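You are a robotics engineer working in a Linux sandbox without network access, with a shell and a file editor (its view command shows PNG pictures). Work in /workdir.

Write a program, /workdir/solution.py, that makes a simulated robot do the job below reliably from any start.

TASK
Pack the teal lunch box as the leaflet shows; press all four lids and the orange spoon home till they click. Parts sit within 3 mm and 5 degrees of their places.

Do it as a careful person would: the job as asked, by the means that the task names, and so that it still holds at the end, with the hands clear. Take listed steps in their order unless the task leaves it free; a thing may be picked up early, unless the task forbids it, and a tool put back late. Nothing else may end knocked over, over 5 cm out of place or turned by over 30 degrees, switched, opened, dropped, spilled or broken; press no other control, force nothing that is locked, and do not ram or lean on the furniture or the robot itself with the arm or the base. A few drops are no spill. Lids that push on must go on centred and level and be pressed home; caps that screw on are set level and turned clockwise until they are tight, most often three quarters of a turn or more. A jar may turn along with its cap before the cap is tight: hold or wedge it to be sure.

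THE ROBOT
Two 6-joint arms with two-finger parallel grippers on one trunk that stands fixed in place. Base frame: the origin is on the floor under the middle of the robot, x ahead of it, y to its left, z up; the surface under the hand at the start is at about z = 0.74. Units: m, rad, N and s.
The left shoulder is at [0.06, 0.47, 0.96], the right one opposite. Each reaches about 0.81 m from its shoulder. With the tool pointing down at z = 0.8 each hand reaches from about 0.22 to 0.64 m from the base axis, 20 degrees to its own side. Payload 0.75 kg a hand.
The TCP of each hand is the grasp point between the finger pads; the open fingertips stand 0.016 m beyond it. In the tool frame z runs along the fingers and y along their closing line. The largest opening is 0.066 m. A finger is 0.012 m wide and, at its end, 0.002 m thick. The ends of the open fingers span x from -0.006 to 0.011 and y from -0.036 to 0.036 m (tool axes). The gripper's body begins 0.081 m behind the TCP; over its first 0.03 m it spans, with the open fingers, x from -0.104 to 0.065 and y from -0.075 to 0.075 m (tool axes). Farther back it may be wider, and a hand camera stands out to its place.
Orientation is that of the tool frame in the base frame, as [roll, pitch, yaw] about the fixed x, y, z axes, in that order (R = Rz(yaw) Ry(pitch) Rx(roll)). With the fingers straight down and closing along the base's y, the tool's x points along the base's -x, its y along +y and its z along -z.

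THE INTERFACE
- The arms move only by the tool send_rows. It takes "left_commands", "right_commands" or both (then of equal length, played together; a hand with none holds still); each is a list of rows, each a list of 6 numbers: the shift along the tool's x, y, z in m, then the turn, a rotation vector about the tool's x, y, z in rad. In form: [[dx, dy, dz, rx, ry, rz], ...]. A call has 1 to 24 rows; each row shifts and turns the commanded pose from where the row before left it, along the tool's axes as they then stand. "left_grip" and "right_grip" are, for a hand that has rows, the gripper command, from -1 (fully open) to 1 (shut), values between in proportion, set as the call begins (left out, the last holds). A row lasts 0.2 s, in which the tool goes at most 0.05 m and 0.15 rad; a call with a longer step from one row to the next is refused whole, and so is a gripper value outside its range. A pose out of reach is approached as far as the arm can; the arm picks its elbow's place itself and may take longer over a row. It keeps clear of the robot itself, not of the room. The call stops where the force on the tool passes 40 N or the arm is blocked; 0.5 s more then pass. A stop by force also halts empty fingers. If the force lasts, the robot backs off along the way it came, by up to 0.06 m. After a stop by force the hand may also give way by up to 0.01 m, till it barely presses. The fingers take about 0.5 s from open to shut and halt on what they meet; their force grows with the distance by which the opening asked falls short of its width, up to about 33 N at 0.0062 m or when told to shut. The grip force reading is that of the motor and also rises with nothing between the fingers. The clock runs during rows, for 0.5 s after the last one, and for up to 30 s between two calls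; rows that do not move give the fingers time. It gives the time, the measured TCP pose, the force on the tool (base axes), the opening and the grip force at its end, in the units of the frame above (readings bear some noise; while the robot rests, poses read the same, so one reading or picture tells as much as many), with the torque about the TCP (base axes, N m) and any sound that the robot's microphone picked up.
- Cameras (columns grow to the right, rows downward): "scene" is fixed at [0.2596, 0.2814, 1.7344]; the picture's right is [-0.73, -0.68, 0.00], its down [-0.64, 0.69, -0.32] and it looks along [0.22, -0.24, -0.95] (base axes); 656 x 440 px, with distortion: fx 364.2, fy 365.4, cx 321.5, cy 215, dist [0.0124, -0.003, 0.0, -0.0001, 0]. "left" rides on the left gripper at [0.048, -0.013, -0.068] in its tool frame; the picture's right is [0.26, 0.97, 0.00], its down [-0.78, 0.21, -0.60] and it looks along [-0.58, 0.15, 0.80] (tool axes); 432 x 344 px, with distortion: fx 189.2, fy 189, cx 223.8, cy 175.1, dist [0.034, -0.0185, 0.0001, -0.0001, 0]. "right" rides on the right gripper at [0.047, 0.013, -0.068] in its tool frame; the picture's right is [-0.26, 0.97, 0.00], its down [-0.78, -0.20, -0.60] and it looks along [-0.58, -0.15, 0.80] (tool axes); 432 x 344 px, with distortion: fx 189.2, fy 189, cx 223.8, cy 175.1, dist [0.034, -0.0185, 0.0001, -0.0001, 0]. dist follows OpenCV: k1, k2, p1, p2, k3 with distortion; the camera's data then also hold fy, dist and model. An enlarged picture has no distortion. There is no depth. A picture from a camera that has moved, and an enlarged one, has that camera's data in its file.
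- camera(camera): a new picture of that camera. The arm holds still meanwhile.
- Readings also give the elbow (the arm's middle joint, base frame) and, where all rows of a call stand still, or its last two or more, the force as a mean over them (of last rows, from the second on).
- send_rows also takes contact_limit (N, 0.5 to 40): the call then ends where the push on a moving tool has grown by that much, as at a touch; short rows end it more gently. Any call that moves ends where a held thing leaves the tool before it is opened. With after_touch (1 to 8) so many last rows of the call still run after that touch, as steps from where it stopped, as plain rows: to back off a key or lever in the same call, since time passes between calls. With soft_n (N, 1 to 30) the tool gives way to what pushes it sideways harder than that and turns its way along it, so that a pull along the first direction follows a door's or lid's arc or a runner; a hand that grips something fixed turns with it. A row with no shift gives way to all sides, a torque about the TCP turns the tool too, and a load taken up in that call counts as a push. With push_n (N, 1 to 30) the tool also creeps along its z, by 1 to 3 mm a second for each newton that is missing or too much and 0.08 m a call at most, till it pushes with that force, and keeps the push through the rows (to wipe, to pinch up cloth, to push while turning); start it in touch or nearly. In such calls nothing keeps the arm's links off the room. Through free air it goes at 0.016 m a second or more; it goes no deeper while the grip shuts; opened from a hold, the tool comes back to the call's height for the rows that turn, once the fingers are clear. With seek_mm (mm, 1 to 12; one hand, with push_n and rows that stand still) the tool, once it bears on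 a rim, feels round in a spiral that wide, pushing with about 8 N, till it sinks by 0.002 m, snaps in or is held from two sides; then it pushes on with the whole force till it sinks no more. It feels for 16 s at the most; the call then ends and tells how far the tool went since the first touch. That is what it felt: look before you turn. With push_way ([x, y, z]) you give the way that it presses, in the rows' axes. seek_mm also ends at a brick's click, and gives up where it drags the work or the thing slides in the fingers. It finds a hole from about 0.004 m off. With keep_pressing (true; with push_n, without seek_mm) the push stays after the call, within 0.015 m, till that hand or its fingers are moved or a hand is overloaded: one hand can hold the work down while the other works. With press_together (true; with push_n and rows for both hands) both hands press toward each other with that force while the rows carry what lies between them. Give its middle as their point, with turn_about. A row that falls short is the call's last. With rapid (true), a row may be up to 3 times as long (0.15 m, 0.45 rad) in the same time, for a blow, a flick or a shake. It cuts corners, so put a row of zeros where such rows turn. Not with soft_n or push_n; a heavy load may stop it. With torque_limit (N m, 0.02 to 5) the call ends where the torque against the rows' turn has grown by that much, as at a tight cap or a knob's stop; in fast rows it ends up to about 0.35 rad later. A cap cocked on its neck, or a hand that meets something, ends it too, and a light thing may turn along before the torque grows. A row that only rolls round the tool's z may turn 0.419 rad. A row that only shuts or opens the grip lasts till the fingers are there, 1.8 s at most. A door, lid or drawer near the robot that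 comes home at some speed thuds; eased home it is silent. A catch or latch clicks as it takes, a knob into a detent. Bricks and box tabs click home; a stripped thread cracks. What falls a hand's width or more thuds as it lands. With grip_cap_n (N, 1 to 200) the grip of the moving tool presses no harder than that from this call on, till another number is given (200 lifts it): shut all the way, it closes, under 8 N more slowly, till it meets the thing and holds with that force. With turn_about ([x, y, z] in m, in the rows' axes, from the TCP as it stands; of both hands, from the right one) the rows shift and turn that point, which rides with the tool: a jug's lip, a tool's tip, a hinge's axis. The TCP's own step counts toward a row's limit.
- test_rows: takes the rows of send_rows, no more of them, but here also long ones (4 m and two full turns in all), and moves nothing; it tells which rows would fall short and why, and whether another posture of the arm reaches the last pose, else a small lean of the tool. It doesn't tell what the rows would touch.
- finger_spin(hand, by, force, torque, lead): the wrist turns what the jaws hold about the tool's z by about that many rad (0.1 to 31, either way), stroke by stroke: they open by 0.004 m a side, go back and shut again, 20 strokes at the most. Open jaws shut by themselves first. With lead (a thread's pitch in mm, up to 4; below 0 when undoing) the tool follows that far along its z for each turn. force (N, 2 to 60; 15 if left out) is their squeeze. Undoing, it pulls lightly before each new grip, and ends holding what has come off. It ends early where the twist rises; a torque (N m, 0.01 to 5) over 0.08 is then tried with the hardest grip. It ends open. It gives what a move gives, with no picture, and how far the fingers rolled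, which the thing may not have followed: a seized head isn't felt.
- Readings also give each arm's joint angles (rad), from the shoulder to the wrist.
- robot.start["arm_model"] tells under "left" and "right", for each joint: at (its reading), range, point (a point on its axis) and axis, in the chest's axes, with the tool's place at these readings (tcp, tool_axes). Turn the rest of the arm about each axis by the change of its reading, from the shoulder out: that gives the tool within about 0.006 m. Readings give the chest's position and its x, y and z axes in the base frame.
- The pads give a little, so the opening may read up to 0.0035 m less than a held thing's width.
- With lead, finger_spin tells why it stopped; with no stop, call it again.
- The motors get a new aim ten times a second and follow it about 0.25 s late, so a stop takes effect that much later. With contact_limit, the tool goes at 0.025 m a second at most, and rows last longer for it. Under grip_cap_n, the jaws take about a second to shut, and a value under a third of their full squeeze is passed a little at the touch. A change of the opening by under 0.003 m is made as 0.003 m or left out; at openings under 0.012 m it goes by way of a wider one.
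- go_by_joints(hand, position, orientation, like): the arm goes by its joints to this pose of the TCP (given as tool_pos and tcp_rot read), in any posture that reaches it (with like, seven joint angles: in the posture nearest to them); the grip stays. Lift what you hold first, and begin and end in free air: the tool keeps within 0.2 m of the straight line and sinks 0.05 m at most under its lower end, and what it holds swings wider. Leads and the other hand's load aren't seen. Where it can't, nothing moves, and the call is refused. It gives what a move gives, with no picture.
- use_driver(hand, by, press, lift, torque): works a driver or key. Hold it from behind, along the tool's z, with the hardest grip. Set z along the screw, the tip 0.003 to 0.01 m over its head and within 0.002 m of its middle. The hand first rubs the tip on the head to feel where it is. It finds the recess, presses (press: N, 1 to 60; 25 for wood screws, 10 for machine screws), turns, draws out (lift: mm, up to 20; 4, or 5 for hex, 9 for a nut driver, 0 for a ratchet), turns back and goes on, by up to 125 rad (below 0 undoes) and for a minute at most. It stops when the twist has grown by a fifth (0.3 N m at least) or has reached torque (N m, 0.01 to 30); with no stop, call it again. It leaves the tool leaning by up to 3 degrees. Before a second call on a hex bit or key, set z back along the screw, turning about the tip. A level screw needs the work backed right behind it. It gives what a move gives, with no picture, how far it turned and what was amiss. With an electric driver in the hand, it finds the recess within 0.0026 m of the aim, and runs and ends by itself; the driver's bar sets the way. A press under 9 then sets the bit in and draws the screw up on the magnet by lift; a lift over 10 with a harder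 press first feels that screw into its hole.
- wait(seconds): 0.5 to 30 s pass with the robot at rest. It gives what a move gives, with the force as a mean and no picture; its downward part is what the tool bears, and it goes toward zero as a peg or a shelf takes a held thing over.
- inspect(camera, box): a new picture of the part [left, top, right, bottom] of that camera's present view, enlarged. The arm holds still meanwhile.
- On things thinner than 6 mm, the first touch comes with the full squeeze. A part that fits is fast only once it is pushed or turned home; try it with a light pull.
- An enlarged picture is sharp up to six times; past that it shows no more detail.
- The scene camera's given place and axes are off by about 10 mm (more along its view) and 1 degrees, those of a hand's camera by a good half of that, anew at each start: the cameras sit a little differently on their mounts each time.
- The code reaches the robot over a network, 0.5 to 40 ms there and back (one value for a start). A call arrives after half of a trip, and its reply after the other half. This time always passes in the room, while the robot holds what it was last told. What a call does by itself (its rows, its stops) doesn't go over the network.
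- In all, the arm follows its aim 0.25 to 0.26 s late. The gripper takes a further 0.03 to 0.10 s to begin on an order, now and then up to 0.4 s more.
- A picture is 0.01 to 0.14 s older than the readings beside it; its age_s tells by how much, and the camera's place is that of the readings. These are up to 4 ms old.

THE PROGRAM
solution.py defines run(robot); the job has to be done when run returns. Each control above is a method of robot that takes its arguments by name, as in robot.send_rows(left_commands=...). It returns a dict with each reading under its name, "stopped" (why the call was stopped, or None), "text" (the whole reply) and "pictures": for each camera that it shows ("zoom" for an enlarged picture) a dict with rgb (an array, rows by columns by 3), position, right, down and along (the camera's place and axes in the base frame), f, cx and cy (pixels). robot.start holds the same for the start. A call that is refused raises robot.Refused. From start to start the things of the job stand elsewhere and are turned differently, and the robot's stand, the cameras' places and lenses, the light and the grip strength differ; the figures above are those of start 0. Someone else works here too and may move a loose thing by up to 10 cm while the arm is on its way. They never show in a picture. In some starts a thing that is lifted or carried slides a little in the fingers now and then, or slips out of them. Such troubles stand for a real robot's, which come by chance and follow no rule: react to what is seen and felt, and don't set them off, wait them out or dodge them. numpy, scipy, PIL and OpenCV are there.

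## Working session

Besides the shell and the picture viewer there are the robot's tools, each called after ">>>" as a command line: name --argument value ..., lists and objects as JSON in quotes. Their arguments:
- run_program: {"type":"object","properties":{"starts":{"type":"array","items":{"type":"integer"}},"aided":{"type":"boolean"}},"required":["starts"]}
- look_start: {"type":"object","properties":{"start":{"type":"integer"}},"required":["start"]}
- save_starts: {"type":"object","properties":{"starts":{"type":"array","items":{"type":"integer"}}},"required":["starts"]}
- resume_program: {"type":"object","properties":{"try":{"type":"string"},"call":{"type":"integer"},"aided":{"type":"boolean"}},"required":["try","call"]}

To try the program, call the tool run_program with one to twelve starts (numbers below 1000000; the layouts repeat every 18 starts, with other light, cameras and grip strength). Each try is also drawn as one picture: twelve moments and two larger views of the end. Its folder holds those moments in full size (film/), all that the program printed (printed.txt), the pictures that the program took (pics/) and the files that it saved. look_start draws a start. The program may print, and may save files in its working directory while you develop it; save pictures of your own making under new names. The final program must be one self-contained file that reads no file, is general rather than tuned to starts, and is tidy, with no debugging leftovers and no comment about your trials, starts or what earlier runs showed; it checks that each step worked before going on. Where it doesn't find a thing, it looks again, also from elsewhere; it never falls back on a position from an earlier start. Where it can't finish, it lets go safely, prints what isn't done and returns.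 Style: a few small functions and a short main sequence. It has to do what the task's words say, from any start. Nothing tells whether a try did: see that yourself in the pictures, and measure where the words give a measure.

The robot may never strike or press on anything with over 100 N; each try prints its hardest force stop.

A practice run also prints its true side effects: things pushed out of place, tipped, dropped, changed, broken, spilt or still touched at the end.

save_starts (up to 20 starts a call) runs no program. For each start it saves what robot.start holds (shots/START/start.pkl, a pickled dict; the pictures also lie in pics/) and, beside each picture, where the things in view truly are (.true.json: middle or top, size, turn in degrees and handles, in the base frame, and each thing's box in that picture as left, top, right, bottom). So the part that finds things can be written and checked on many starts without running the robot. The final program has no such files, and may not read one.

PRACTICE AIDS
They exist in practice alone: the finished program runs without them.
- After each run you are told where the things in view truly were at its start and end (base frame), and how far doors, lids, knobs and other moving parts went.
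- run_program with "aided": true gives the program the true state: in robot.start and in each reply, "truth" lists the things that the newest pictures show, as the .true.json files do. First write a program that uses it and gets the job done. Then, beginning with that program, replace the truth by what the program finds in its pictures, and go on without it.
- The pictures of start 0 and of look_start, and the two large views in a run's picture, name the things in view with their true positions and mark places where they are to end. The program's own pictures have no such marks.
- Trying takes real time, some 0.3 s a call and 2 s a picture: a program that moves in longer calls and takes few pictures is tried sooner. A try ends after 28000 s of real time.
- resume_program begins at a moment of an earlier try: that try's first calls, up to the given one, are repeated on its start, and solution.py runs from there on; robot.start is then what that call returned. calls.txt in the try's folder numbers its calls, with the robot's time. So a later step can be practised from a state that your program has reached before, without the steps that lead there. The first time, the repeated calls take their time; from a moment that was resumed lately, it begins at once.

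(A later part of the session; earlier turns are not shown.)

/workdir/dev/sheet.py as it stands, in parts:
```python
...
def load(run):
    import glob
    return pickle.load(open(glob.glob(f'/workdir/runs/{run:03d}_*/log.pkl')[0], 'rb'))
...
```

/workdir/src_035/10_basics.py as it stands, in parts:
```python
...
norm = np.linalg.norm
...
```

```bash
cd /workdir && ./lg 037_start97 505 640 | cut -c1-230
```

```text
506 look l [0.1 -0.1 -0.1 0 0 0] r [0 0.1 0 0 0 0] tealunbox:.83/226 yelpotlid:.80/85
506 END yellow pot lid [0 0 0] done true [68.2 45.2 13] yaw -4 tilt [0] map-true [1 -0.9 -0.1]
506 choose_stand -> (array([378.6, 21.1]), 6, None) cpu 0.6
506 fetch foil burrito
506 choose_grip -> ('[0 0 19] [-12 0 0]', '[-12 0 0]') cpu 0
511 look l [1.1 0.6 3.5 0.1 1.1 -0.6] foibur:.64/49 foibur:.66/24
516 look l [-0.8 -2.3 -1.1 0.5 0.3 -0.4] foibur:.62/71 foibur:.39/13
520 lower True [1.1 -0.7 -0.3 -0.1 0 0.1]
521 grip l 0 -> 35 3
522 deliver foil burrito
522 choose_seat -> (0, np.float64(35.9)) cpu 0
523 !! {'stopped': 'stopped in row 12 (left hand): the held thing left the tool; the commanded pose is now the measured one', 'stopped in row 12 (left hand)': 'the held thing left the tool; the commanded pose is now the measured o
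524 TROUBLE foil burrito: the left arm fell short: stopped in row 12 (left hand): the held thing left the tool; the commanded pose is now the measured one
526 take_stock
529 look l [1.9 0.6 -2.1 0.2 0.1 -0.3] tealunbox:.77/159
530 look s [0.2 0.2 -2.2 0 0 -0.1] tealunbox:.97/205
531 look s [0 0.1 -1.5 0 0 0] tealunbox:.96/102 foibur:.68/51
532 look s [0 -0.1 -1.5 0 0 0] tealunbox:.81/13
532 find_again foil burrito
536 look l [7.5 3.3 4.5 0.2 -0.3 3.1] tealunbox:.68/74 foibur:.68/35
536 seek -> True cpu 0.9
536 find_again orange spoon
539 look l [-1.2 -2.9 0.5 0.1 -0.1 0.3] tealunbox:.69/159 foibur:.39/32
543 look r [-0.5 0.7 0.1 -0.1 0.2 0] tealunbox:.68/22
543 seek -> True cpu 1.2
543 choose_stand -> (array([377.6, 19.5]), 6, None) cpu 0.8
543 fetch foil burrito
543 TROUBLE foil burrito: no grip reaches both the thing and its place
545 take_stock
548 look r [1.2 -0.3 -1 -0.2 0.5 0.3] tealunbox:.84/161 foibur:.54/34
549 look s [-0.1 0 2.3 0 0 0] tealunbox:.97/200
550 look s [0 0.1 -1.2 0 0 0] tealunbox:.96/100 foibur:.64/51
551 look s [0 -0.1 -1.1 0 0 0] tealunbox:.79/10
551 find_again foil burrito
555 look l [-0.9 1.6 0.7 0 0.5 -0.1] tealunbox:.68/71 foibur:.65/34
558 look l [-2.1 0.4 -0.9 0 -1.6 -1.1] tealunbox:.67/77 foibur:.60/37
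561 look l [-10.3 -3.6 -2.3 0.2 2.9 -1.2] tealunbox:.87/100 foibur:.68/45
564 look l [10.5 2.9 4.9 -0.1 -2 2.1] tealunbox:.66/91 foibur:.85/36
564 seek -> False cpu 3.4
567 look l [-0.9 0 -0.2 -0.1 0 0] tealunbox:.72/159
571 look l [0.4 0.2 -1 -0.2 -0.1 0.1] tealunbox:.91/54 foibur:.70/25
571 seek -> True cpu 1.1
571 choose_stand -> (array([375.3, 20.5]), 6, None) cpu 0.7
571 fetch foil burrito
571 TROUBLE foil burrito: no grip reaches both the thing and its place
573 take_stock
576 look l [-0.3 -0.2 -0.4 0 0.1 -0.1] tealunbox:.69/162
577 look s [0 -0.1 2 0 0 0] tealunbox:.97/204
578 look s [0 0 0.5 0 0 0] tealunbox:.96/100 foibur:.66/51
579 look s [0.1 -0.1 -2.4 0 0 0] tealunbox:.76/10
579 find_again foil burrito
583 look l [-0.3 1.9 -0.4 -0.1 -0.1 -0.2] tealunbox:.76/87 foibur:.60/36
586 look l [0.9 -0.7 1.9 0.2 -0.3 -0.1] tealunbox:.70/95 foibur:.67/38
589 look l [0.5 0.6 -1.4 0 -0.4 0.1] tealunbox:.83/105 foibur:.68/52
592 look l [1.1 0.7 1.1 0 -0.5 0] tealunbox:.71/94 foibur:.86/38
592 seek -> True cpu 2.9
592 choose_stand -> (array([377, 21]), 6, None) cpu 0.6
592 fetch foil burrito
592 choose_grip -> ('[0 0 18.8] [10 0 0]', '3] [10 0 0]') cpu 0.1
594 !! {'left hand out of reach, approached as far as the arm can': "row 12 (row 12: the arm would meet the robot's body; short by 0 m and 0 rad)"} []
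595 TROUBLE foil burrito: the left arm fell short: out of reach
597 choose_stand -> (array([377, 21]), 6, None) cpu 0.6
597 fetch foil burrito
597 choose_grip -> ('[0 0 18.8] [10 0 0]', '3] [10 0 0]') cpu 0.1
599 !! {'left hand out of reach, approached as far as the arm can': "row 8 (row 8: the arm would meet the robot's body; short by 0 m and 0 rad)"} []
600 TROUBLE foil burrito: the left arm fell short: out of reach
602 choose_stand -> (array([377, 21]), 6, None) cpu 0.6
602 fetch foil burrito
602 choose_grip -> ('[0 0 18.8] [10 0 0]', '3] [10 0 0]') cpu 0.1
604 !! {'left hand out of reach, approached as far as the arm can': "row 8 (row 8: the arm would meet the robot's body; short by 0 m and 0 rad)"} []
605 TROUBLE foil burrito: the left arm fell short: out of reach
607 choose_stand -> (array([377, 21]), 6, None) cpu 0.7
607 fetch foil burrito
607 choose_grip -> ('[0 0 18.8] [10 0 0]', '3] [10 0 0]') cpu 0.1
609 !! {'left hand out of reach, approached as far as the arm can': "row 5 (row 5: the arm would meet the robot's body; short by 0 m and 0 rad)"} []
610 TROUBLE foil burrito: the left arm fell short: out of reach
612 choose_stand -> (array([377, 21]), 6, None) cpu 0.6
612 fetch foil burrito
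612 choose_grip -> ('[0 0 18.8] [10 0 0]', '3] [10 0 0]') cpu 0
614 !! {'left hand out of reach, approached as far as the arm can': "row 5 (row 5: the arm would meet the robot's body; short by 0 m and 0 rad)"} []
615 TROUBLE foil burrito: the left arm fell short: out of reach
617 choose_stand -> (array([377, 21]), 6, None) cpu 0.7
617 fetch foil burrito
617 choose_grip -> ('[0 0 18.8] [10 0 0]', '3] [10 0 0]') cpu 0.1
619 !! {'left hand out of reach, approached as far as the arm can': "row 5 (row 5: the arm would meet the robot's body; short by 0 m and 0 rad)"} []
620 TROUBLE foil burrito: the left arm fell short: out of reach
622 choose_stand -> (array([377, 21]), 6, None) cpu 0.7
622 fetch foil burrito
622 choose_grip -> ('[0 0 18.8] [10 0 0]', '3] [10 0 0]') cpu 0.1
624 !! {'left hand out of reach, approached as far as the arm can': "row 5 (row 5: the arm would meet the robot's body; short by 0 m and 0 rad)"} []
625 TROUBLE foil burrito: the left arm fell short: out of reach
627 choose_stand -> (array([377, 21]), 6, None) cpu 0.7
627 fetch foil burrito
627 choose_grip -> ('[0 0 18.8] [10 0 0]', '3] [10 0 0]') cpu 0.1
629 !! {'left hand out of reach, approached as far as the arm can': "row 5 (row 5: the arm would meet the robot's body; short by 0 m and 0 rad)"} []
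630 TROUBLE foil burrito: the left arm fell short: out of reach
632 choose_stand -> (array([377, 21]), 6, None) cpu 0.6
632 fetch foil burrito
632 choose_grip -> ('[0 0 18.8] [10 0 0]', '3] [10 0 0]') cpu 0.1
634 !! {'left hand out of reach, approached as far as the arm can': "row 5 (row 5: the arm would meet the robot's body; short by 0 m and 0 rad)"} []
635 TROUBLE foil burrito: the left arm fell short: out of reach
635 TROUBLE Giving up: the foil burrito could not be packed.
638 look l [-0.4 0.6 0.1 0 0 0] tealunbox:.70/162
638 TROUBLE Not done: foil burrito, foil burrito, blue ice pack, mandarin, lunch box lid, orange spoon
638 cpu 141.2
```

View /workdir/runs/037_start97/film.png

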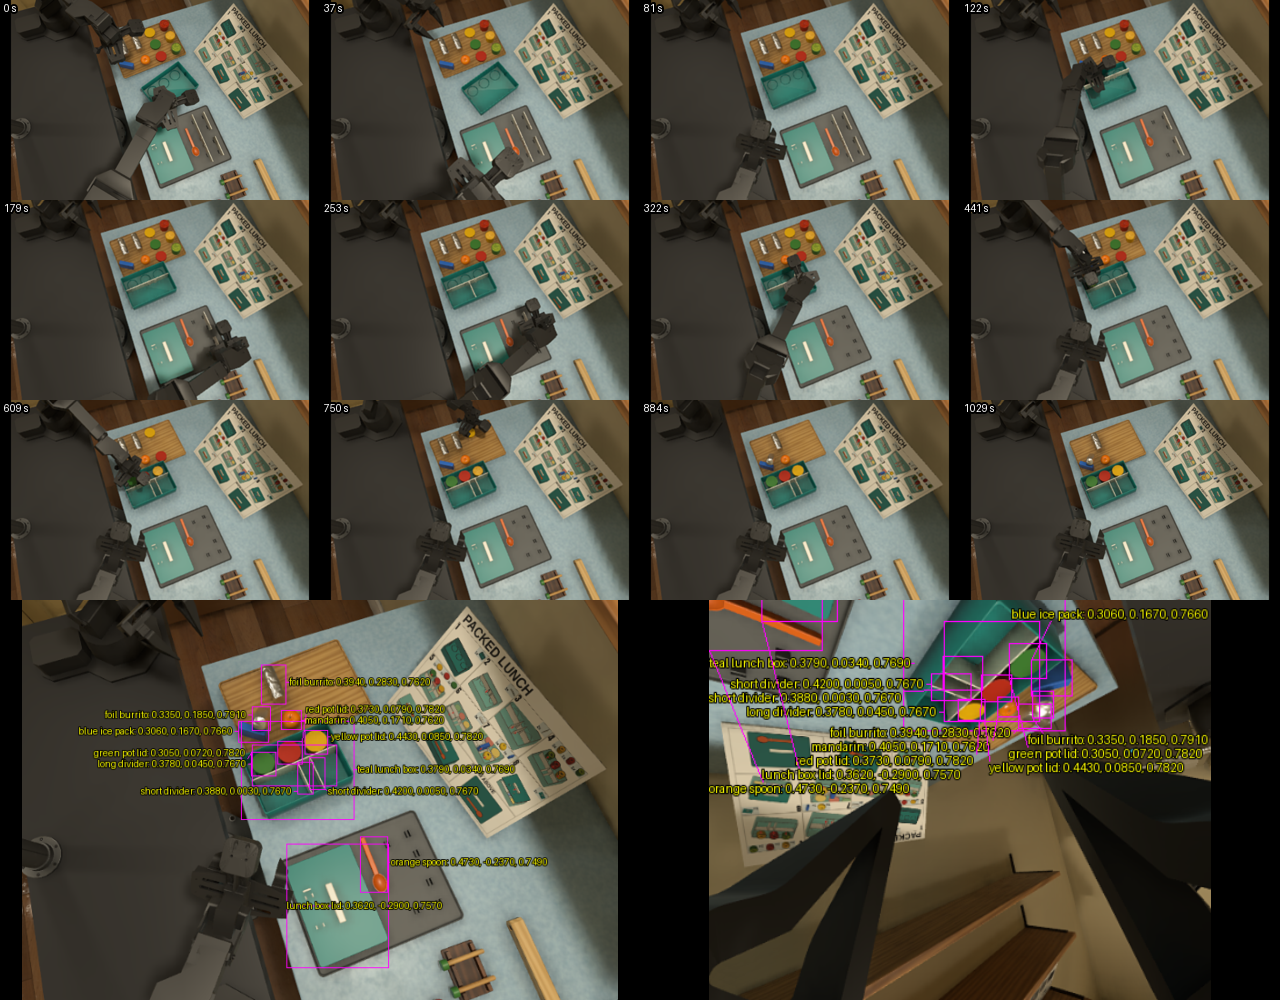

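```bash
cd /workdir && ./lg 037_start98 495 600 | cut -c1-230
```

```text
497 look l [1.1 -0.2 1.3 -0.3 0.7 -0.1] tealunbox:.77/124 foibur:.64/42
497 END foil burrito [3.4 0 0] done true [-52.6 -50.5 -7] yaw 179 tilt [2, 2] map-true [-0.2 -0.5 0.4]
497 choose_stand -> (array([382.4 , 82]), -86, None) cpu 0.7
497 fetch foil burrito
497 choose_grip -> ('[0 0 18] [0 0 0]', '.] [0 0 0]') cpu 0.1
501 look l [-1.1 0.2 0 0.9 -0.2 1] tealunbox:.79/20 foibur:.71/56
504 look l [0 0.1 -0.8 -0.2 0.1 0] tealunbox:.67/17 foibur:.75/67
506 lower True [0.6 0.4 0.5 -0.6 -0.2 0.3]
507 grip l 0 -> 34.6 5.1
508 TROUBLE foil burrito: the foil burrito lay against something, and has to be laid flat first
509 put_back foil burrito
509 deliver foil burrito
509 choose_seat -> (0, np.float64(0)) cpu 0
513 look l [-0.2 0.6 -0.4 0 -0.1 -0.1] r [-0.1 -0.2 -0.2 0 0 0] tealunbox:.84/112 foibur:.70/24 foibur:.61/102
513  in box [-330.4 79.3 40.4 -0.3 -0.5 3.7] tilt [1, 2] map-true [-4.3 -0.5 -1.5]
513 choose_seat -> (0, np.float64(0)) cpu 0
517 look l [-0.2 0.4 0.7 0.1 0 0.1] r [0 -0.1 -0.1 0 -0.1 -0.1] tealunbox:.88/108 foibur:.70/24 foibur:.60/101
517  in box [-327.2 82.6 26.2 0.5 0.3 3.8] tilt [2, 2] map-true [-3.2 -1.4 -0.7]
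521 look l [0 -0.1 0.1 0 0.1 0] r [-0.1 0 -0.3 0 0 0] tealunbox:.88/109 foibur:.70/24 foibur:.62/101
521  in box [-327.1 82.8 25.5 2 -1.1 4] tilt [1, 2] map-true [-2.5 -1.7 -1.4]
524 lower True [0.4 -1.7 -0.2 -0.6 0.2 0.3]
526 look l [0.1 -0.2 0.2 0.1 -0.1 0.1] r [-0.1 0.1 -0.3 0 -0.1 0] tealunbox:.90/103 foibur:.70/24 foibur:.65/101
526  in box [-325.8 82.2 5.7 -0.2 -0.1 4.3] tilt [1, 2] map-true [-1.9 -1.6 -0.2]
530 look l [-0.1 -0.2 0.4 0 0 0] r [0 0 -0.1 0 0 0] tealunbox:.89/112 foibur:.70/24 foibur:.63/102
530  in box [-327.2 82.2 25.8 1.9 -0.7 4.2] tilt [1, 2] map-true [-2.5 -2.2 -0.1]
533 lower True [-0.1 0 -0.5 0.1 0.3 0]
535 look l [-0.1 -0.2 0.1 0.1 0 0] r [0 0.1 0 0 0 0] tealunbox:.89/102 foibur:.70/24 foibur:.64/101
535  in box [-328 81.1 5.3 -0.3 0.4 4.1] tilt [2, 2] map-true [-1.9 -1.7 -0.6]
538 choose_stand -> (array([383.1, 83.5]), -86, None) cpu 0.6
538 fetch foil burrito
538 choose_grip -> ('[0 0 18] [0 0 0]', '.] [0 0 0]') cpu 0.1
542 look l [0 -0.1 -1.1 -0.2 0 -0.1] tealunbox:.81/23 foibur:.75/57
545 look l [0.3 0.1 -0.1 0 -0.1 0] tealunbox:.73/18 foibur:.80/65
550 lower True [0.8 -0.9 0 -0.4 -0.2 -0.1]
551 grip l 0 -> 34.8 3.9
552 deliver foil burrito
552 choose_seat -> (0, np.float64(24.6)) cpu 0
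556 look l [-0.7 0.4 -0.1 -0.1 -0.1 -0.1] r [0 0.5 0.2 -0.1 0 0.1] tealunbox:.82/254 foibur:.67/64 foibur:.67/108
556  in box [-55.7 -12.3 86 0 0 -0.1] tilt [2, 2] map-true [-0.8 -1.1 0.1]
556 choose_seat -> (0, np.float64(23.2)) cpu 0
560 look l [0 -0.4 -0.2 -0.1 0.1 0] r [0 0.1 -0.1 0 0 0] tealunbox:.89/251 foibur:.81/64 foibur:.64/105
560  in box [-54.5 -11.8 50.4 -0.3 0.4 0.1] tilt [2, 2] map-true [-0.5 -0.5 -0.5]
567 look l [0.1 0.1 0.1 0 0.1 -0.1] r [-0.1 -0.1 0.1 0 0 0] tealunbox:.78/233 foibur:.76/67 foibur:.57/97
567  in box [-53.9 -10.4 29 -0.3 0.4 0.1] tilt [2, 2] map-true [-0.9 0 0.1]
573 look l [0.4 0.3 0.1 0.1 0.2 0.1] r [-0.1 -0.1 -0.1 0 0 0] tealunbox:.85/278 foibur:.61/75 foibur:.62/88
576 look l [-0.2 0.1 -0.6 0 0.1 0.2] tealunbox:.82/123 foibur:.82/46 foibur:.69/43
576 END foil burrito [0.7 0 0] done true [-52.8 -9.3 -7] yaw -180 tilt [2, 2] map-true [0.1 -1 0.4]
576 choose_stand -> (array([382.9, 82.3]), -86, None) cpu 0.6
576 fetch blue ice pack
576 choose_grip -> ('[0 0 37] [0 0 0]', '.] [0 0 0]') cpu 0.1
580 look l [-1.6 0 0.2 -0.3 0.5 -0.3] bluicepac:.92/45
583 look l [0 0.1 -0.4 0.1 -0.1 0] bluicepac:.91/52
586 lower True [0.4 -0.9 0 -0.2 -0.4 -0.4]
587 grip l 0 -> 18.9 33.1
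588 deliver blue ice pack
588 choose_seat -> (0, np.float64(5.8)) cpu 0
592 look l [-0.4 0.1 1.5 -0.3 -0.3 -0.2] r [0 0.1 0.1 0 0 0] tealunbox:.78/224 bluicepac:.85/110
592  in box [20.8 -36 87.9 -0.1 1.4 90.1] tilt [1] map-true [-0.5 -0.1 0.5]
592 choose_seat -> (0, np.float64(9.3)) cpu 0
596 look l [0.3 -0.1 -0.3 0 -0.1 0] r [0.1 0 0.2 0 0 -0.1] tealunbox:.76/207 bluicepac:.89/109
596  in box [20.9 -32.1 54.4 -0.2 0.2 90.5] tilt [1] map-true [0.1 0.5 0]
```

```bash
cd /workdir && for r in runs/03[4-7]_*; do echo "$(basename $r) $(./lg $(basename $r) -q | grep -E "END (foil|blue|mand).*done" | sed -E 's/^[0-9]+ END (foil|blue|mand)[a-z ]*\[([0-9.]+) [^]]*\] done true \[([^ ]+) ([^ ]+) [^]]*\].*map-true \[([^ ]+) ([^ ]+) .*/\1 \2 (\3,\4) mt(\5,\6);/' | tr '\n' ' ')"; done | grep foil
```

```text
034_start54 foil 1.6 (-51.1,-53.8) mt(-0.5,0); foil 1.4 (-52.7,-9.8) mt(0.1,0.3); blue 0.2 (22.1,-31.2) mt(0,-1.1); mand 0.8 (75.2,-32.4) mt(0,-0.9); 
034_start55 foil 1.3 (-52.1,-53.9) mt(-0.2,0.5); foil 1 (-51.6,-10.8) mt(-0.6,-0.1); 
034_start56 foil 0.8 (-53.2,-55.1) mt(0.4,0.4); foil 0.7 (-53,-10.7) mt(0.5,0); blue 0.8 (22.7,-32.5) mt(0,0.4); mand 1.1 (76.2,-32.9) mt(0.1,0.1); 
034_start57 foil 1.5 (-52.9,-53.8) mt(0.6,0.7); foil 1.1 (-52.4,-10.6) mt(0.1,0.4); blue 0.9 (21.6,-33.4) mt(-0.3,0.5); mand 2.7 (72.9,-33.8) mt(-0.3,0.9); 
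034_start58 foil 1.4 (-52.4,-57) mt(0,1.7); foil 0.4 (-53.4,-11.4) mt(0.4,0.6); blue 0.5 (22.6,-33.5) mt(-0.9,0.6); mand 1.4 (76.2,-33.4) mt(-1,-0.5); 
034_start59 foil 1 (-52,-54.9) mt(-0.2,1.1); foil 1.2 (-52.8,-11.9) mt(-0.1,0); blue 1.2 (22.6,-31.6) mt(-0.4,0.3); mand 1.7 (73.5,-30.7) mt(0.2,-0.8); 
034_start61 foil 5.1 (-57.7,-51.2) mt(0.7,0.5); foil 0.9 (-53.5,-11.5) mt(-0.2,-0.1); blue 0.8 (22.5,-34.5) mt(-0.1,1.4); mand 2.1 (75.1,-32) mt(0.7,1.5); 
034_start62 foil 1 (-52.9,-54.3) mt(0.6,-0.2); foil 1 (-52.6,-10.3) mt(0.4,-0.3); blue 1.1 (21.4,-32.2) mt(-0.1,0.4); mand 1.4 (73.4,-31.9) mt(0.4,-0.1); 
034_start64 foil 1.3 (-53.4,-54.1) mt(1.5,0.2); foil 0.6 (-53.5,-11.1) mt(0.5,-0.1); blue 0.7 (20.8,-32) mt(0.7,0.1); mand 1.6 (76.7,-33.7) mt(-0.1,0.5); 
034_start67 foil 2.3 (-53.3,-52.9) mt(0.3,0.8); foil 0.8 (-52.5,-10.8) mt(0.1,0); blue 0.9 (22.1,-32.2) mt(0.4,0.5); mand 0.9 (75.2,-32.4) mt(0.8,0.4); 
034_start71 foil 0.7 (-54,-55.1) mt(0.2,0.4); foil 0.4 (-52.5,-12.2) mt(-0.5,1.2); blue 0.8 (21.8,-33.8) mt(-0.1,0.5); mand 1.3 (74.9,-33.6) mt(-0.4,0.1); 
036_start73 foil 0.5 (-53.3,-54.9) mt(0.6,0.4); foil 0.3 (-53.3,-11.8) mt(0.1,0.7); blue 1.3 (22.2,-31.5) mt(0.5,0.1); mand 0.8 (75.5,-32.8) mt(0.5,0.2); 
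036_start88 foil 0.6 (-52.4,-54.3) mt(-0.2,0.2); foil 1.7 (-52.3,-10.3) mt(0.6,0.3); blue 1 (23,-31.5) mt(-0.3,-0.4); mand 0.6 (74.9,-32.3) mt(0.7,-0.6); 
037_start100 foil 0.7 (-53.2,-53.8) mt(0,0.2); foil 0.9 (-52.9,-10.1) mt(0.4,-0.4); blue 1.7 (22.5,-30.9) mt(-0.2,0.1); mand 0.7 (76.3,-32.1) mt(-0.4,-0.3); 
037_start102 foil 1.2 (-52,-55) mt(-0.1,0.3); foil 0.9 (-52,-10) mt(-0.8,0); blue 1 (23,-33) mt(-0.3,-0.2); mand 1 (74,-33) mt(0.4,-0.1); 
037_start103 foil 1.5 (-52.8,-52.5) mt(0.2,-0.5); foil 1.4 (-51.9,-10.4) mt(0,-0.3); blue 0.8 (21.8,-32.6) mt(0.3,-0.6); mand 1.2 (74.9,-33.3) mt(1.5,0.4); 
037_start105 foil 1.1 (-52,-54.9) mt(-0.2,0.3); foil 1.2 (-52.3,-12.5) mt(0.1,1.1); blue 0.8 (22.7,-32.5) mt(-0.3,0.8); mand 0.2 (75,-33) mt(0.1,0.7); 
037_start90 foil 1.5 (-52,-53) mt(-0.1,-0.3); foil 1.1 (-54,-10) mt(-0.2,-0.4); blue 0.7 (22,-32) mt(0.3,0.1); mand 1.1 (76,-33) mt(0,-0.2); 
037_start92 foil 1.2 (-52.3,-54.8) mt(0,-0.3); foil 1.2 (-52.3,-11.7) mt(0,0.1); blue 1.1 (22.3,-32.5) mt(0.4,0.7); mand 1.1 (74.5,-32.9) mt(0.8,-0.8); 
037_start93 foil 0.9 (-53.6,-55.8) mt(0.3,0.6); foil 0.3 (-53.1,-11.1) mt(0.1,0.5); blue 0.7 (21.2,-32.6) mt(0.3,0.4); mand 0.7 (73.9,-33.7) mt(0.8,0.8); 
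037_start94 foil 1.4 (-51.6,-54.8) mt(-0.2,0.3); foil 0.4 (-52.7,-10.4) mt(-0.5,-0.3); blue 0.7 (23.4,-32.1) mt(-0.7,-0.4); mand 0.9 (76.8,-32.1) mt(-0.6,-0.5); 
037_start95 foil 0.5 (-53.1,-54.9) mt(0.3,0.8); foil 0.8 (-52.6,-12.8) mt(-0.7,1.2); blue 0.9 (21.2,-33.3) mt(1.1,-0.1); mand 1 (74.2,-34.4) mt(0.8,0.9); 
037_start98 foil 3.4 (-52.6,-50.5) mt(-0.2,-0.5); foil 0.7 (-52.8,-9.3) mt(0.1,-1); blue 0.5 (22.8,-32.7) mt(-0.4,0.4); mand 0.6 (75.9,-33.4) mt(-0.1,0.7); 
037_start99 foil 1 (-52.5,-53.8) mt(0.3,-0.7); foil 0.9 (-53.1,-12.7) mt(0.7,1.3); blue 0.7 (21,-33.3) mt(0.9,0.2); mand 1.6 (72.2,-33.8) mt(1.8,0.3); 
```

```bash
cd /workdir && ./lg 037_start98 455 498 -v | cut -c1-260; python3 - <<'EOF'
import pickle
L = pickle.load(open('/workdir/runs/037_start98/log.pkl','rb'))
for i in range(478, 498):
    n, kw, r, tag = L[i]
    print(i, n, {k: (len(v) if 'commands' in k else v) for k, v in kw.items() if k != 'box'}, r['time'], r['left_tool_pos'], r['left_grip_width'], [(x['centre'], x['yaw'], x.get('tilt')) for x in r.get('truth') or [] if 'burr' in x['name'] and x['centre'][1] < 0.25])
EOF
```

```text
455 press [0.3 0.9 -0.8 -1.4 1.5 1.7] -0.5:6 -1.3:9 -1.8:12* -1.1:-0
457 grip l 65.9 -> 65.6 0
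459 look l [0 -0.1 -0.1 -0.1 0.1 0.1] r [0 0 -0.1 0 0 0] tealunbox:.82/201 yelpotlid:.88/64
459 END yellow pot lid [0 0 0] done true [72.3 45.1 13] yaw 135 tilt [0] map-true [-1.1 0.3 -0.1]
459 choose_stand -> (array([382.7, 82.8]), -86, None) cpu 0.8
459 fetch foil burrito
459 choose_grip -> ('[0 0 18] [0 0 0]', '.] [0 0 0]') cpu 0.1
460 grip l 65.9 -> 65.6 0
462 swoop travel l [-1.6 0.4 -0.1 -0.3 0.2 0.2]
463 look l [-2.7 -1.4 -1.4 0.2 -0.5 -0.1] foibur:.82/56 foibur:.56/32
465 swoop 2 [0.4 -1 0.2 -0.6 -1.8 -0.8] dq [1 -9.6 -12.8]
466 look l [0.3 0.1 -0.2 -0.2 0.1 0] foibur:.80/66 foibur:.57/36
467 grip l 47 -> 46.7 0.1
469 lower True [0.1 0.6 0.7 0 -0.3 -0.9]
470 grip l 0 -> 35.1 4.8
471 deliver foil burrito
471 choose_seat -> (0, np.float64(35.6)) cpu 0
474 swoop travel l [-2.1 1.2 -1.6 -0.1 0.2 0]
476 look l [0.6 0 0.4 0.1 -0.4 0.1] r [0 0.1 0.1 -0.1 0 0] tealunbox:.71/252 foibur:.62/108
476 in hand [4.2 -0.2 35.6] [-179.4 1.7 179.7] in box [-54.3 -55.8 87.1 0.7 -1.6 0.4] true [-54 -55.4 77] yaw -180 tilt [2, 11] map-true [-0.9 -0.7 -0.8]
476 choose_seat -> (0, np.float64(30.5)) cpu 0
478 swoop 2 [-0.4 0 -0.8 -0.5 0 0.5] dq [5.7 -12.1 3.4]
480 look l [-0.2 0.1 0.1 -0.1 0.1 -0.1] r [0.2 0.1 0.5 -0.1 0 0.1] tealunbox:.78/241 foibur:.66/104
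480 in hand [3.8 -0.2 35.2] [-179.1 1.3 179.7] in box [-52.6 -54.9 57.5 0.2 -0.1 0.2] true [-52.9 -53.4 47] yaw -180 tilt [2, 11] map-true [0.2 -1.5 -0.4]
483 swoop 3 [0.8 -0.6 -0.3 0.2 -0.1 -0.4] dq [-3.3 -6.4 -4]
484 swoop 1 [-0.5 -1.1 -0.3 0.1 0 -0.5] dq [-1 -7.7 -5.8]
485 swoop 1 [-0.4 0.8 -0.9 0.3 0 -0.3] dq [-3.1 -8.5 -2]
486 swoop 1 [0 0.1 -0.1 0.1 -0.1 -0.3] dq [-3.1 -8.4 -1.9]
488 look l [-0.2 -0.1 0 0 0 0] r [0.1 0 0.4 0 0.1 0] tealunbox:.74/211 foibur:.60/101
488 in hand [3.8 -0.2 35.2] [-179.1 1.3 179.7] in box [-53.2 -54.5 36.3 0.1 0.1 -0.3] true [-52.9 -53.4 25] yaw 179 tilt [2, 10] map-true [-0.3 -1.1 0.4]
489 grip l 39.1 -> 39.2 0
492 grip l 65.9 -> 65.9 0.1
494 look l [0.3 0.3 -0.1 0.1 0.1 0] r [0 0 0.1 0 0 0] tealunbox:.79/274 foibur:.71/74
496 swoop travel l [-1.9 0.1 -0.4 0.1 0.5 -0.1]
497 look l [1.1 -0.2 1.3 -0.3 0.7 -0.1] tealunbox:.77/124 foibur:.64/42
497 END foil burrito [3.4 0 0] done true [-52.6 -50.5 -7] yaw 179 tilt [2, 2] map-true [-0.2 -0.5 0.4]
497 choose_stand -> (array([382.4 , 82]), -86, None) cpu 0.7
497 fetch foil burrito
497 choose_grip -> ('[0 0 18] [0 0 0]', '.] [0 0 0]') cpu 0.1
498 grip l 65.9 -> 65.9 0.1Traceback (most recent call last):
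  File "<stdin>", line 5, in <module>
KeyError: 'time'
```

```bash
cd /workdir && cat > dev/drops.py <<'EOF'
import pickle, glob, sys, numpy as np
def inbox(T, name):
    box = next((x for x in T if x['name'] == 'teal lunch box'), None)
    if not box: return []
    a = np.radians(box['yaw']); R = np.array([[np.cos(a), np.sin(a)], [-np.sin(a), np.cos(a)]])
    return [(np.r_[R @ (np.array(x['centre'][:2]) - box['centre'][:2]) * 1000, x['centre'][2] * 1000 - 762], x.get('tilt'), box['yaw']) for x in T if x['name'] == name]
for run in sys.argv[1:]:
  for d in sorted(glob.glob(f'/workdir/runs/{run}*/log.pkl')):
    L = pickle.load(open(d, 'rb'))
    for i, (n, kw, r, tag) in enumerate(L):
        if tag == 'foil burrito' and -0.5 < kw.get('left_grip', 9) < 0 and 0.03 < L[i - 1][2].get('left_grip_width', 0) < 0.037:
            b = [c for k in range(i - 1, i - 4, -1) for c in inbox(L[k][2].get('truth') or [], tag) if c[0][2] > 8]
            if not b or abs(b[0][0][0] + 53) > 10: continue
            a = [c for k in range(i + 1, min(i + 12, len(L))) if L[k][0] == 'inspect' for c in inbox(L[k][2].get('truth') or [], tag) if abs(c[0][1] - b[0][0][1]) < 12 and abs(c[0][0] - b[0][0][0]) < 12]
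            if not a: continue
            dp = (np.array(r['left_tool_pos']) - L[i - 1][2]['left_tool_pos']) * 1000
            print(d.split('/')[-2], i, 'boxyaw', b[0][2], 'held', b[0][0].round(1), 'tilt', b[0][1], 'drop', (a[0][0] - b[0][0])[:2].round(1), 'w', round(L[i - 1][2]['left_grip_width'] * 1000, 1), round(r['left_grip_width'] * 1000, 1), 'toolmove', dp.round(1), 'rot', np.degrees(r['left_tcp_rot']).round(0))
EOF
python3 dev/drops.py 028 029 033 034 036 037 > /tmp/drops.txt; awk '{ if ($0 ~ /held \[-5[0-9.]+ +-5/) print }' /tmp/drops.txt | cut -c1-190; echo; awk '{ if ($0 !~ /held \[-5[0-9.]+ +-5/) print }' /tmp/drops.txt | cut -c1-110
```

```text
(no output)
```

```bash
cd /workdir && python3 - <<'EOF'
import pickle
L = pickle.load(open('/workdir/runs/037_start98/log.pkl','rb'))
for i in range(483, 497):
    n, kw, r, tag = L[i]
    print(i, n, tag, {k: (len(v) if 'commands' in k else v) for k, v in kw.items() if k != 'box'}, r.get('left_tool_pos'), r.get('left_grip_width'), [(x['centre'], x['yaw'], x.get('tilt')) for x in r.get('truth') or [] if 'burr' in x['name'] and x['centre'][1] < 0.25])
EOF
```

```text
483 send_rows foil burrito {'left_commands': 18} [0.3193, 0.1115, 0.8096] 0.0351 [([0.321, 0.119, 0.794], 93.0, 10)]
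484 send_rows foil burrito {'left_commands': 18} [0.3197, 0.113, 0.809] 0.0351 [([0.321, 0.121, 0.794], 93.0, 10)]
485 send_rows foil burrito {'left_commands': 18} [0.3199, 0.1124, 0.8097] 0.0351 [([0.321, 0.12, 0.794], 93.0, 10)]
486 inspect foil burrito {'camera': 'left'} None None [([0.321, 0.12, 0.794], 93.0, 10)]
487 inspect foil burrito {'camera': 'right'} None None [([0.321, 0.12, 0.794], 93.0, 10)]
488 send_rows foil burrito {'left_commands': 3, 'grip_cap_n': 200, 'left_grip': -0.17751479289940808} [0.3207, 0.112, 0.8099] 0.0392 [([0.325, 0.12, 0.762], 93.0, 3)]
489 send_rows foil burrito {'left_commands': 7} [0.3204, 0.1115, 0.8235] 0.0392 [([0.324, 0.12, 0.762], 93.0, 2)]
490 send_rows foil burrito {'left_commands': 6} [0.3222, 0.1088, 0.8351] 0.0392 [([0.324, 0.12, 0.762], 93.0, 2)]
491 send_rows foil burrito {'left_commands': 3, 'grip_cap_n': 200, 'left_grip': -1.0} [0.3221, 0.1085, 0.8357] 0.0659 [([0.324, 0.12, 0.762], 93.0, 2)]
492 inspect foil burrito {'camera': 'left'} None None [([0.324, 0.12, 0.762], 93.0, 2)]
493 inspect foil burrito {'camera': 'right'} None None [([0.324, 0.12, 0.762], 93.0, 2)]
494 send_rows foil burrito {'left_commands': 13} [0.3456, 0.1009, 0.882] 0.0659 [([0.324, 0.12, 0.762], 93.0, 2)]
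495 go_by_joints foil burrito {'hand': 'left', 'like': [0.9088062135167025, 0.6440777394465997, 0.0, 1.224716546128858, 0.007237476741066865, 1.5145157820531756, 0.021556223830101136], 'position': [0.34736021513182574, 0.09876585155369921, 0.8941900017642241], 'orientation': [-3.139109792901389, -0.21490542254982725, 2.255259671046361]} [0.3457, 0.1009, 0.8821] 0.0659 [([0.324, 0.12, 0.762], 93.0, 2)]
496 inspect foil burrito {'camera': 'left'} None None [([0.324, 0.12, 0.762], 93.0, 2)]
```

```bash
cd /workdir && cat > dev/drops.py <<'EOF'
import pickle, glob, sys, numpy as np
def inbox(T, name):
    box = next((x for x in T if x['name'] == 'teal lunch box'), None)
    if not box: return []
    a = np.radians(box['yaw']); R = np.array([[np.cos(a), np.sin(a)], [-np.sin(a), np.cos(a)]])
    return [(np.r_[R @ (np.array(x['centre'][:2]) - box['centre'][:2]) * 1000, x['centre'][2] * 1000 - 762], x.get('tilt'), box['yaw']) for x in T if x['name'] == name]
for run in sys.argv[1:]:
  for d in sorted(glob.glob(f'/workdir/runs/{run}*/log.pkl')):
    L = pickle.load(open(d, 'rb'))
    for i, (n, kw, r, tag) in enumerate(L):
        if tag == 'foil burrito' and -0.5 < kw.get('left_grip', 9) < 0:
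            b = [c for k in range(i - 1, i - 4, -1) for c in inbox(L[k][2].get('truth') or [], tag) if c[0][2] > 8]
            if not b or abs(b[0][0][0] + 53) > 10: continue
            a = [c for k in range(i + 3, min(i + 12, len(L))) if L[k][0] == 'inspect' for c in inbox(L[k][2].get('truth') or [], tag) if abs(c[0][1] - b[0][0][1]) < 12 and abs(c[0][0] - b[0][0][0]) < 12]
            if not a: continue
            pr = next(L[k][2] for k in range(i - 1, 0, -1) if 'left_tool_pos' in L[k][2])
            g = next(k for k in range(i - 1, 0, -1) if L[k][1].get('left_grip') == 1)
            tp = np.array(L[g][2]['left_tool_pos'])
            def near(k): 
                c = [x for x in L[k][2].get('truth') or [] if x['name'] == tag]
                return min(c, key=lambda x: np.linalg.norm(tp[:2] - x['centre'][:2])).get('tilt') if c else None
            dp = (np.array(r['left_tool_pos']) - pr['left_tool_pos']) * 1000
            print(d.split('/')[-2], i, 'boxyaw', b[0][2], 'held', b[0][0].round(1), 'tilts', near(g - 4), near(g - 1), near(g), b[0][1], 'drop', (a[0][0] - b[0][0])[:2].round(1), 'w', round(pr['left_grip_width'] * 1000, 1), round(r['left_grip_width'] * 1000, 1), 'toolmove', dp.round(1))
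EOF
python3 dev/drops.py 028 029 033 034 036 037 > /tmp/drops.txt; awk '{ if ($0 ~ /held \[-5[0-9.]+ +-5/) print }' /tmp/drops.txt | cut -c1-190; echo; awk '{ if ($0 !~ /held \[-5[0-9.]+ +-5/) print }' /tmp/drops.txt | cut -c1-110
```

```text
028_start106 674 boxyaw -90.0 held [-53. -54.  35.] tilts 2 2 1 2 drop [0. 0.] w 34.9 38.9 toolmove [ 0.8 -0.9 -0.1]
028_start111 532 boxyaw -88.0 held [-52.9 -54.2  37. ] tilts 2 2 2 2 drop [-1.  0.] w 34.8 38.7 toolmove [ 1.9 -0.5  0.2]
028_start119 556 boxyaw 3.0 held [-51.9 -54.4  38. ] tilts 2 2 2 2 drop [-0.9  1.1] w 34.9 38.9 toolmove [ 0.1 -0.4 -0.3]
028_start20 502 boxyaw -89.0 held [-51.  -55.1  38. ] tilts 2 2 1 2 drop [-1.  0.] w 34.6 38.5 toolmove [ 0.7 -0.3  0.5]
028_start21 543 boxyaw -79.0 held [-53.4 -54.8  35. ] tilts 2 2 1 2 drop [0. 0.] w 35.0 39.1 toolmove [ 0.5 -0.6  0.1]
028_start23 591 boxyaw -90.0 held [-53. -54.  34.] tilts 2 2 1 2 drop [0. 0.] w 34.4 38.4 toolmove [ 0.2 -0.1  0.7]
028_start28 524 boxyaw -174.0 held [-54.  -54.7  35. ] tilts 2 2 2 0 drop [0.1 1. ] w 34.6 38.8 toolmove [ 0.6 -0.8  0.2]
028_start31 478 boxyaw -85.0 held [-53.  -54.6  37. ] tilts 2 2 2 2 drop [0. 0.] w 35.0 39.0 toolmove [ 0.2 -0.9  0.3]
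028_start37 508 boxyaw -95.0 held [-52.3 -55.8  38. ] tilts 2 2 0 1 drop [0. 0.] w 35.1 39.1 toolmove [-0.1 -0.8  0.4]
034_start54 480 boxyaw -92.0 held [-51.2 -53.8  37. ] tilts 2 2 2 2 drop [0. 0.] w 35.0 39.1 toolmove [ 1.  -1.   0.8]
034_start55 523 boxyaw -92.0 held [-52.1 -54.9  37. ] tilts 2 2 1 1 drop [-0.  1.] w 35.1 39.0 toolmove [ 0.6 -0.4  0.5]
034_start56 492 boxyaw -82.0 held [-53.1 -54.1  37. ] tilts 2 2 2 1 drop [-0.1 -1. ] w 35.0 38.9 toolmove [ 0.5 -0.9  1.3]
034_start57 493 boxyaw -84.0 held [-52.9 -53.8  36. ] tilts 2 2 2 2 drop [0. 0.] w 35.0 38.9 toolmove [ 0.6 -0.6  0.7]
034_start58 533 boxyaw -76.0 held [-52.1 -56.1  38. ] tilts 2 2 2 2 drop [-0.2 -1. ] w 35.0 39.0 toolmove [ 0.5 -1.1  0.4]
034_start59 496 boxyaw -91.0 held [-52.  -54.9  38. ] tilts 2 2 2 2 drop [0. 0.] w 34.7 38.7 toolmove [-0.4 -0.8  0.5]
034_start61 551 boxyaw 5.0 held [-56.9 -53.2  28. ] tilts 2 2 2 1 drop [-0.8  2. ] w 34.1 39.1 toolmove [ 0.4 -0.7  0.9]
034_start62 540 boxyaw -87.0 held [-53.  -55.3  37. ] tilts 2 2 2 2 drop [0.1 1. ] w 34.5 38.5 toolmove [ 0.4 -0.8  0. ]
034_start64 510 boxyaw -168.0 held [-52.4 -54.3  33. ] tilts 2 2 0 1 drop [-1.   0.2] w 34.8 38.9 toolmove [ 0.7 -0.5  0.6]
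034_start67 472 boxyaw -93.0 held [-53.3 -53.9  37. ] tilts 2 2 2 3 drop [-0.1  1. ] w 35.0 39.0 toolmove [ 0.8 -1.4  0.6]
034_start71 549 boxyaw 2.0 held [-53.  -55.2  33. ] tilts 2 2 2 1 drop [-1.  0.] w 34.2 38.1 toolmove [0.  0.1 0.5]
036_start73 509 boxyaw -94.0 held [-53.3 -54.9  38. ] tilts 2 2 2 2 drop [0. 0.] w 35.2 39.2 toolmove [ 0.2 -1.5  0.6]
036_start88 530 boxyaw -78.0 held [-52.6 -55.3  36. ] tilts 2 2 1 1 drop [0.2 1. ] w 34.6 38.6 toolmove [ 0.5 -0.5  0.3]
037_start100 484 boxyaw -169.0 held [-53.2 -53.8  34. ] tilts 2 2 0 1 drop [0. 0.] w 34.3 38.5 toolmove [ 0.  -0.9  0.1]
037_start102 557 boxyaw -90.0 held [-52. -55.  38.] tilts 2 2 2 2 drop [0. 0.] w 34.4 38.4 toolmove [ 1.  -0.9  0.1]
037_start103 487 boxyaw -86.0 held [-52.9 -53.4  37. ] tilts 2 2 1 1 drop [0.1 1. ] w 35.1 39.0 toolmove [ 0.4 -0.5  0.2]
037_start105 543 boxyaw -174.0 held [-52.  -54.9  36. ] tilts 2 2 2 2 drop [0. 0.] w 34.9 38.9 toolmove [-0.9  1.   0.3]
037_start90 516 boxyaw -90.0 held [-53. -53.  31.] tilts 2 2 1 2 drop [1. 0.] w 34.8 38.9 toolmove [ 0.3 -0.5  0.2]
037_start92 518 boxyaw -94.0 held [-52.3 -54.8  38. ] tilts 2 2 2 2 drop [0. 0.] w 34.8 38.9 toolmove [-0.1 -0.9  0.1]
037_start93 480 boxyaw -79.0 held [-53.4 -54.8  36. ] tilts 2 2 2 2 drop [-0.2 -1. ] w 35.0 38.9 toolmove [ 0.3 -0.5  0.7]
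037_start94 513 boxyaw -77.0 held [-51.6 -54.8  36. ] tilts 2 2 2 2 drop [0. 0.] w 35.2 39.2 toolmove [ 1.2 -1.3 -0.3]
037_start95 511 boxyaw -92.0 held [-53.1 -54.9  35. ] tilts 2 2 2 2 drop [0. 0.] w 35.0 39.2 toolmove [-0.4 -1.2  0.5]
037_start98 488 boxyaw -86.0 held [-52.9 -53.4  32. ] tilts 11 11 11 10 drop [0.2 3. ] w 35.1 39.2 toolmove [ 0.8 -0.4  0.2]
037_start99 695 boxyaw -95.0 held [-52.4 -54.8  37. ] tilts 2 2 2 2 drop [-0.1  1. ] w 34.7 38.8 toolmove [ 0.3 -1.1  0.4]

028_start106 719 boxyaw -90.0 held [-53. -10.  25.] tilts 2 2 2 2 drop [0. 0.] w 35.1 39.1 toolmove [ 0.  -0.9
028_start111 566 boxyaw -88.0 held [-53.5 -12.1  24. ] tilts 2 2 2 1 drop [0. 0.] w 34.3 38.5 toolmove [-0.7 -
028_start119 594 boxyaw 3.0 held [-53.6 -10.2  26. ] tilts 2 2 2 2 drop [-0.1 -1. ] w 34.6 38.5 toolmove [ 0.6
028_start20 541 boxyaw -89.0 held [-52.2 -11.1  26. ] tilts 2 2 2 2 drop [0. 0.] w 34.7 38.9 toolmove [-0.5 -0
028_start21 583 boxyaw -79.0 held [-53.1 -11.1  26. ] tilts 2 2 2 1 drop [ 1.  -0.2] w 35.0 39.1 toolmove [ 0.
028_start23 624 boxyaw -90.0 held [-53. -11.  25.] tilts 2 2 0 1 drop [1. 0.] w 35.0 39.0 toolmove [ 0.2 -0.4 
028_start28 578 boxyaw -174.0 held [-55.5 -11.3  25. ] tilts 2 2 2 1 drop [0. 0.] w 35.0 38.8 toolmove [ 0.7 -
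028_start31 519 boxyaw -85.0 held [-52.1 -10.5  25. ] tilts 2 2 1 0 drop [0.1 1. ] w 34.9 38.9 toolmove [ 0.1 
028_start37 545 boxyaw -95.0 held [-52.2 -11.6  25. ] tilts 2 2 1 1 drop [0. 0.] w 35.1 39.1 toolmove [ 0.3 -1
034_start54 515 boxyaw -92.0 held [-52.7 -10.8  29. ] tilts 2 2 2 1 drop [-0.  1.] w 34.4 38.4 toolmove [ 0.7 
034_start55 560 boxyaw -92.0 held [-51.7 -10.8  27. ] tilts 2 2 1 1 drop [0. 0.] w 35.1 39.0 toolmove [ 0.3 -1
034_start56 533 boxyaw -82.0 held [-53.  -10.7  30. ] tilts 2 2 2 1 drop [0. 0.] w 35.0 38.9 toolmove [ 0.6 -1
034_start57 526 boxyaw -84.0 held [-53.4 -10.5  26. ] tilts 2 2 2 1 drop [ 1.  -0.1] w 34.6 38.4 toolmove [ 0.
034_start58 582 boxyaw -76.0 held [-53.6 -12.4  27. ] tilts 2 2 2 1 drop [0.2 1. ] w 35.0 39.0 toolmove [ 0.5 
034_start59 533 boxyaw -91.0 held [-52.8 -10.9  24. ] tilts 2 2 2 2 drop [ 0. -1.] w 34.6 38.6 toolmove [ 1.3 
034_start61 595 boxyaw 6.0 held [-53.4 -10.5  27. ] tilts 2 2 0 1 drop [-0.1 -1. ] w 34.4 38.4 toolmove [-0.1 
034_start62 626 boxyaw -87.0 held [-52.7 -11.3  25. ] tilts 2 2 2 1 drop [0.1 1. ] w 34.9 39.0 toolmove [ 0.5 
034_start64 557 boxyaw -168.0 held [-53.5 -11.1  26. ] tilts 2 2 2 2 drop [0. 0.] w 35.0 38.9 toolmove [ 0.  -
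034_start67 505 boxyaw -93.0 held [-53.5 -11.8  26. ] tilts 2 2 2 2 drop [0.9 1.1] w 34.7 38.6 toolmove [ 0.9 
034_start71 629 boxyaw 2.0 held [-52.4 -11.2  26. ] tilts 2 2 2 1 drop [-0. -1.] w 35.0 38.9 toolmove [ 0.4 -1
036_start73 543 boxyaw -94.0 held [-53.3 -11.7  25. ] tilts 2 2 2 1 drop [0. 0.] w 34.8 38.8 toolmove [-0.2 -1
036_start88 567 boxyaw -78.0 held [-52.5 -11.3  26. ] tilts 2 2 2 1 drop [0.2 1. ] w 34.3 39.2 toolmove [ 0.5 
037_start100 519 boxyaw -169.0 held [-51.9 -10.3  26. ] tilts 2 2 2 2 drop [-1.   0.2] w 35.0 38.9 toolmove [ 
037_start102 593 boxyaw -90.0 held [-53. -11.  25.] tilts 2 2 2 2 drop [1. 1.] w 34.9 38.6 toolmove [ 0.1 -0.5
037_start103 519 boxyaw -86.0 held [-51.9 -11.4  25. ] tilts 2 2 2 0 drop [0.1 1. ] w 34.5 38.4 toolmove [ 0.7
037_start105 577 boxyaw -174.0 held [-52.4 -10.6  23. ] tilts 2 2 2 1 drop [ 0.1 -1.9] w 34.2 39.2 toolmove [ 
037_start90 553 boxyaw -90.0 held [-54. -10.  26.] tilts 2 2 0 2 drop [0. 0.] w 35.0 39.0 toolmove [-0.3 -0.8 
037_start92 554 boxyaw -94.0 held [-52.4 -10.7  24. ] tilts 2 2 2 2 drop [ 0.1 -1. ] w 34.2 39.3 toolmove [ 0.
037_start93 514 boxyaw -79.0 held [-53.1 -11.1  26. ] tilts 2 2 2 2 drop [0. 0.] w 35.0 38.9 toolmove [ 0.5 -0
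037_start94 549 boxyaw -77.0 held [-53.7 -10.2  29. ] tilts 2 2 2 1 drop [ 1.  -0.2] w 35.2 39.2 toolmove [ 0.
037_start95 548 boxyaw -92.0 held [-53.6 -11.9  25. ] tilts 2 2 1 2 drop [ 1. -1.] w 35.0 38.8 toolmove [ 0.1 
037_start98 567 boxyaw -86.0 held [-52.8 -10.3  25. ] tilts 2 2 1 2 drop [0.1 1. ] w 34.8 38.9 toolmove [ 0.4 
037_start99 734 boxyaw -95.0 held [-53.2 -11.7  25. ] tilts 2 2 1 2 drop [ 0.1 -1. ] w 35.0 38.9 toolmove [ 0.
```

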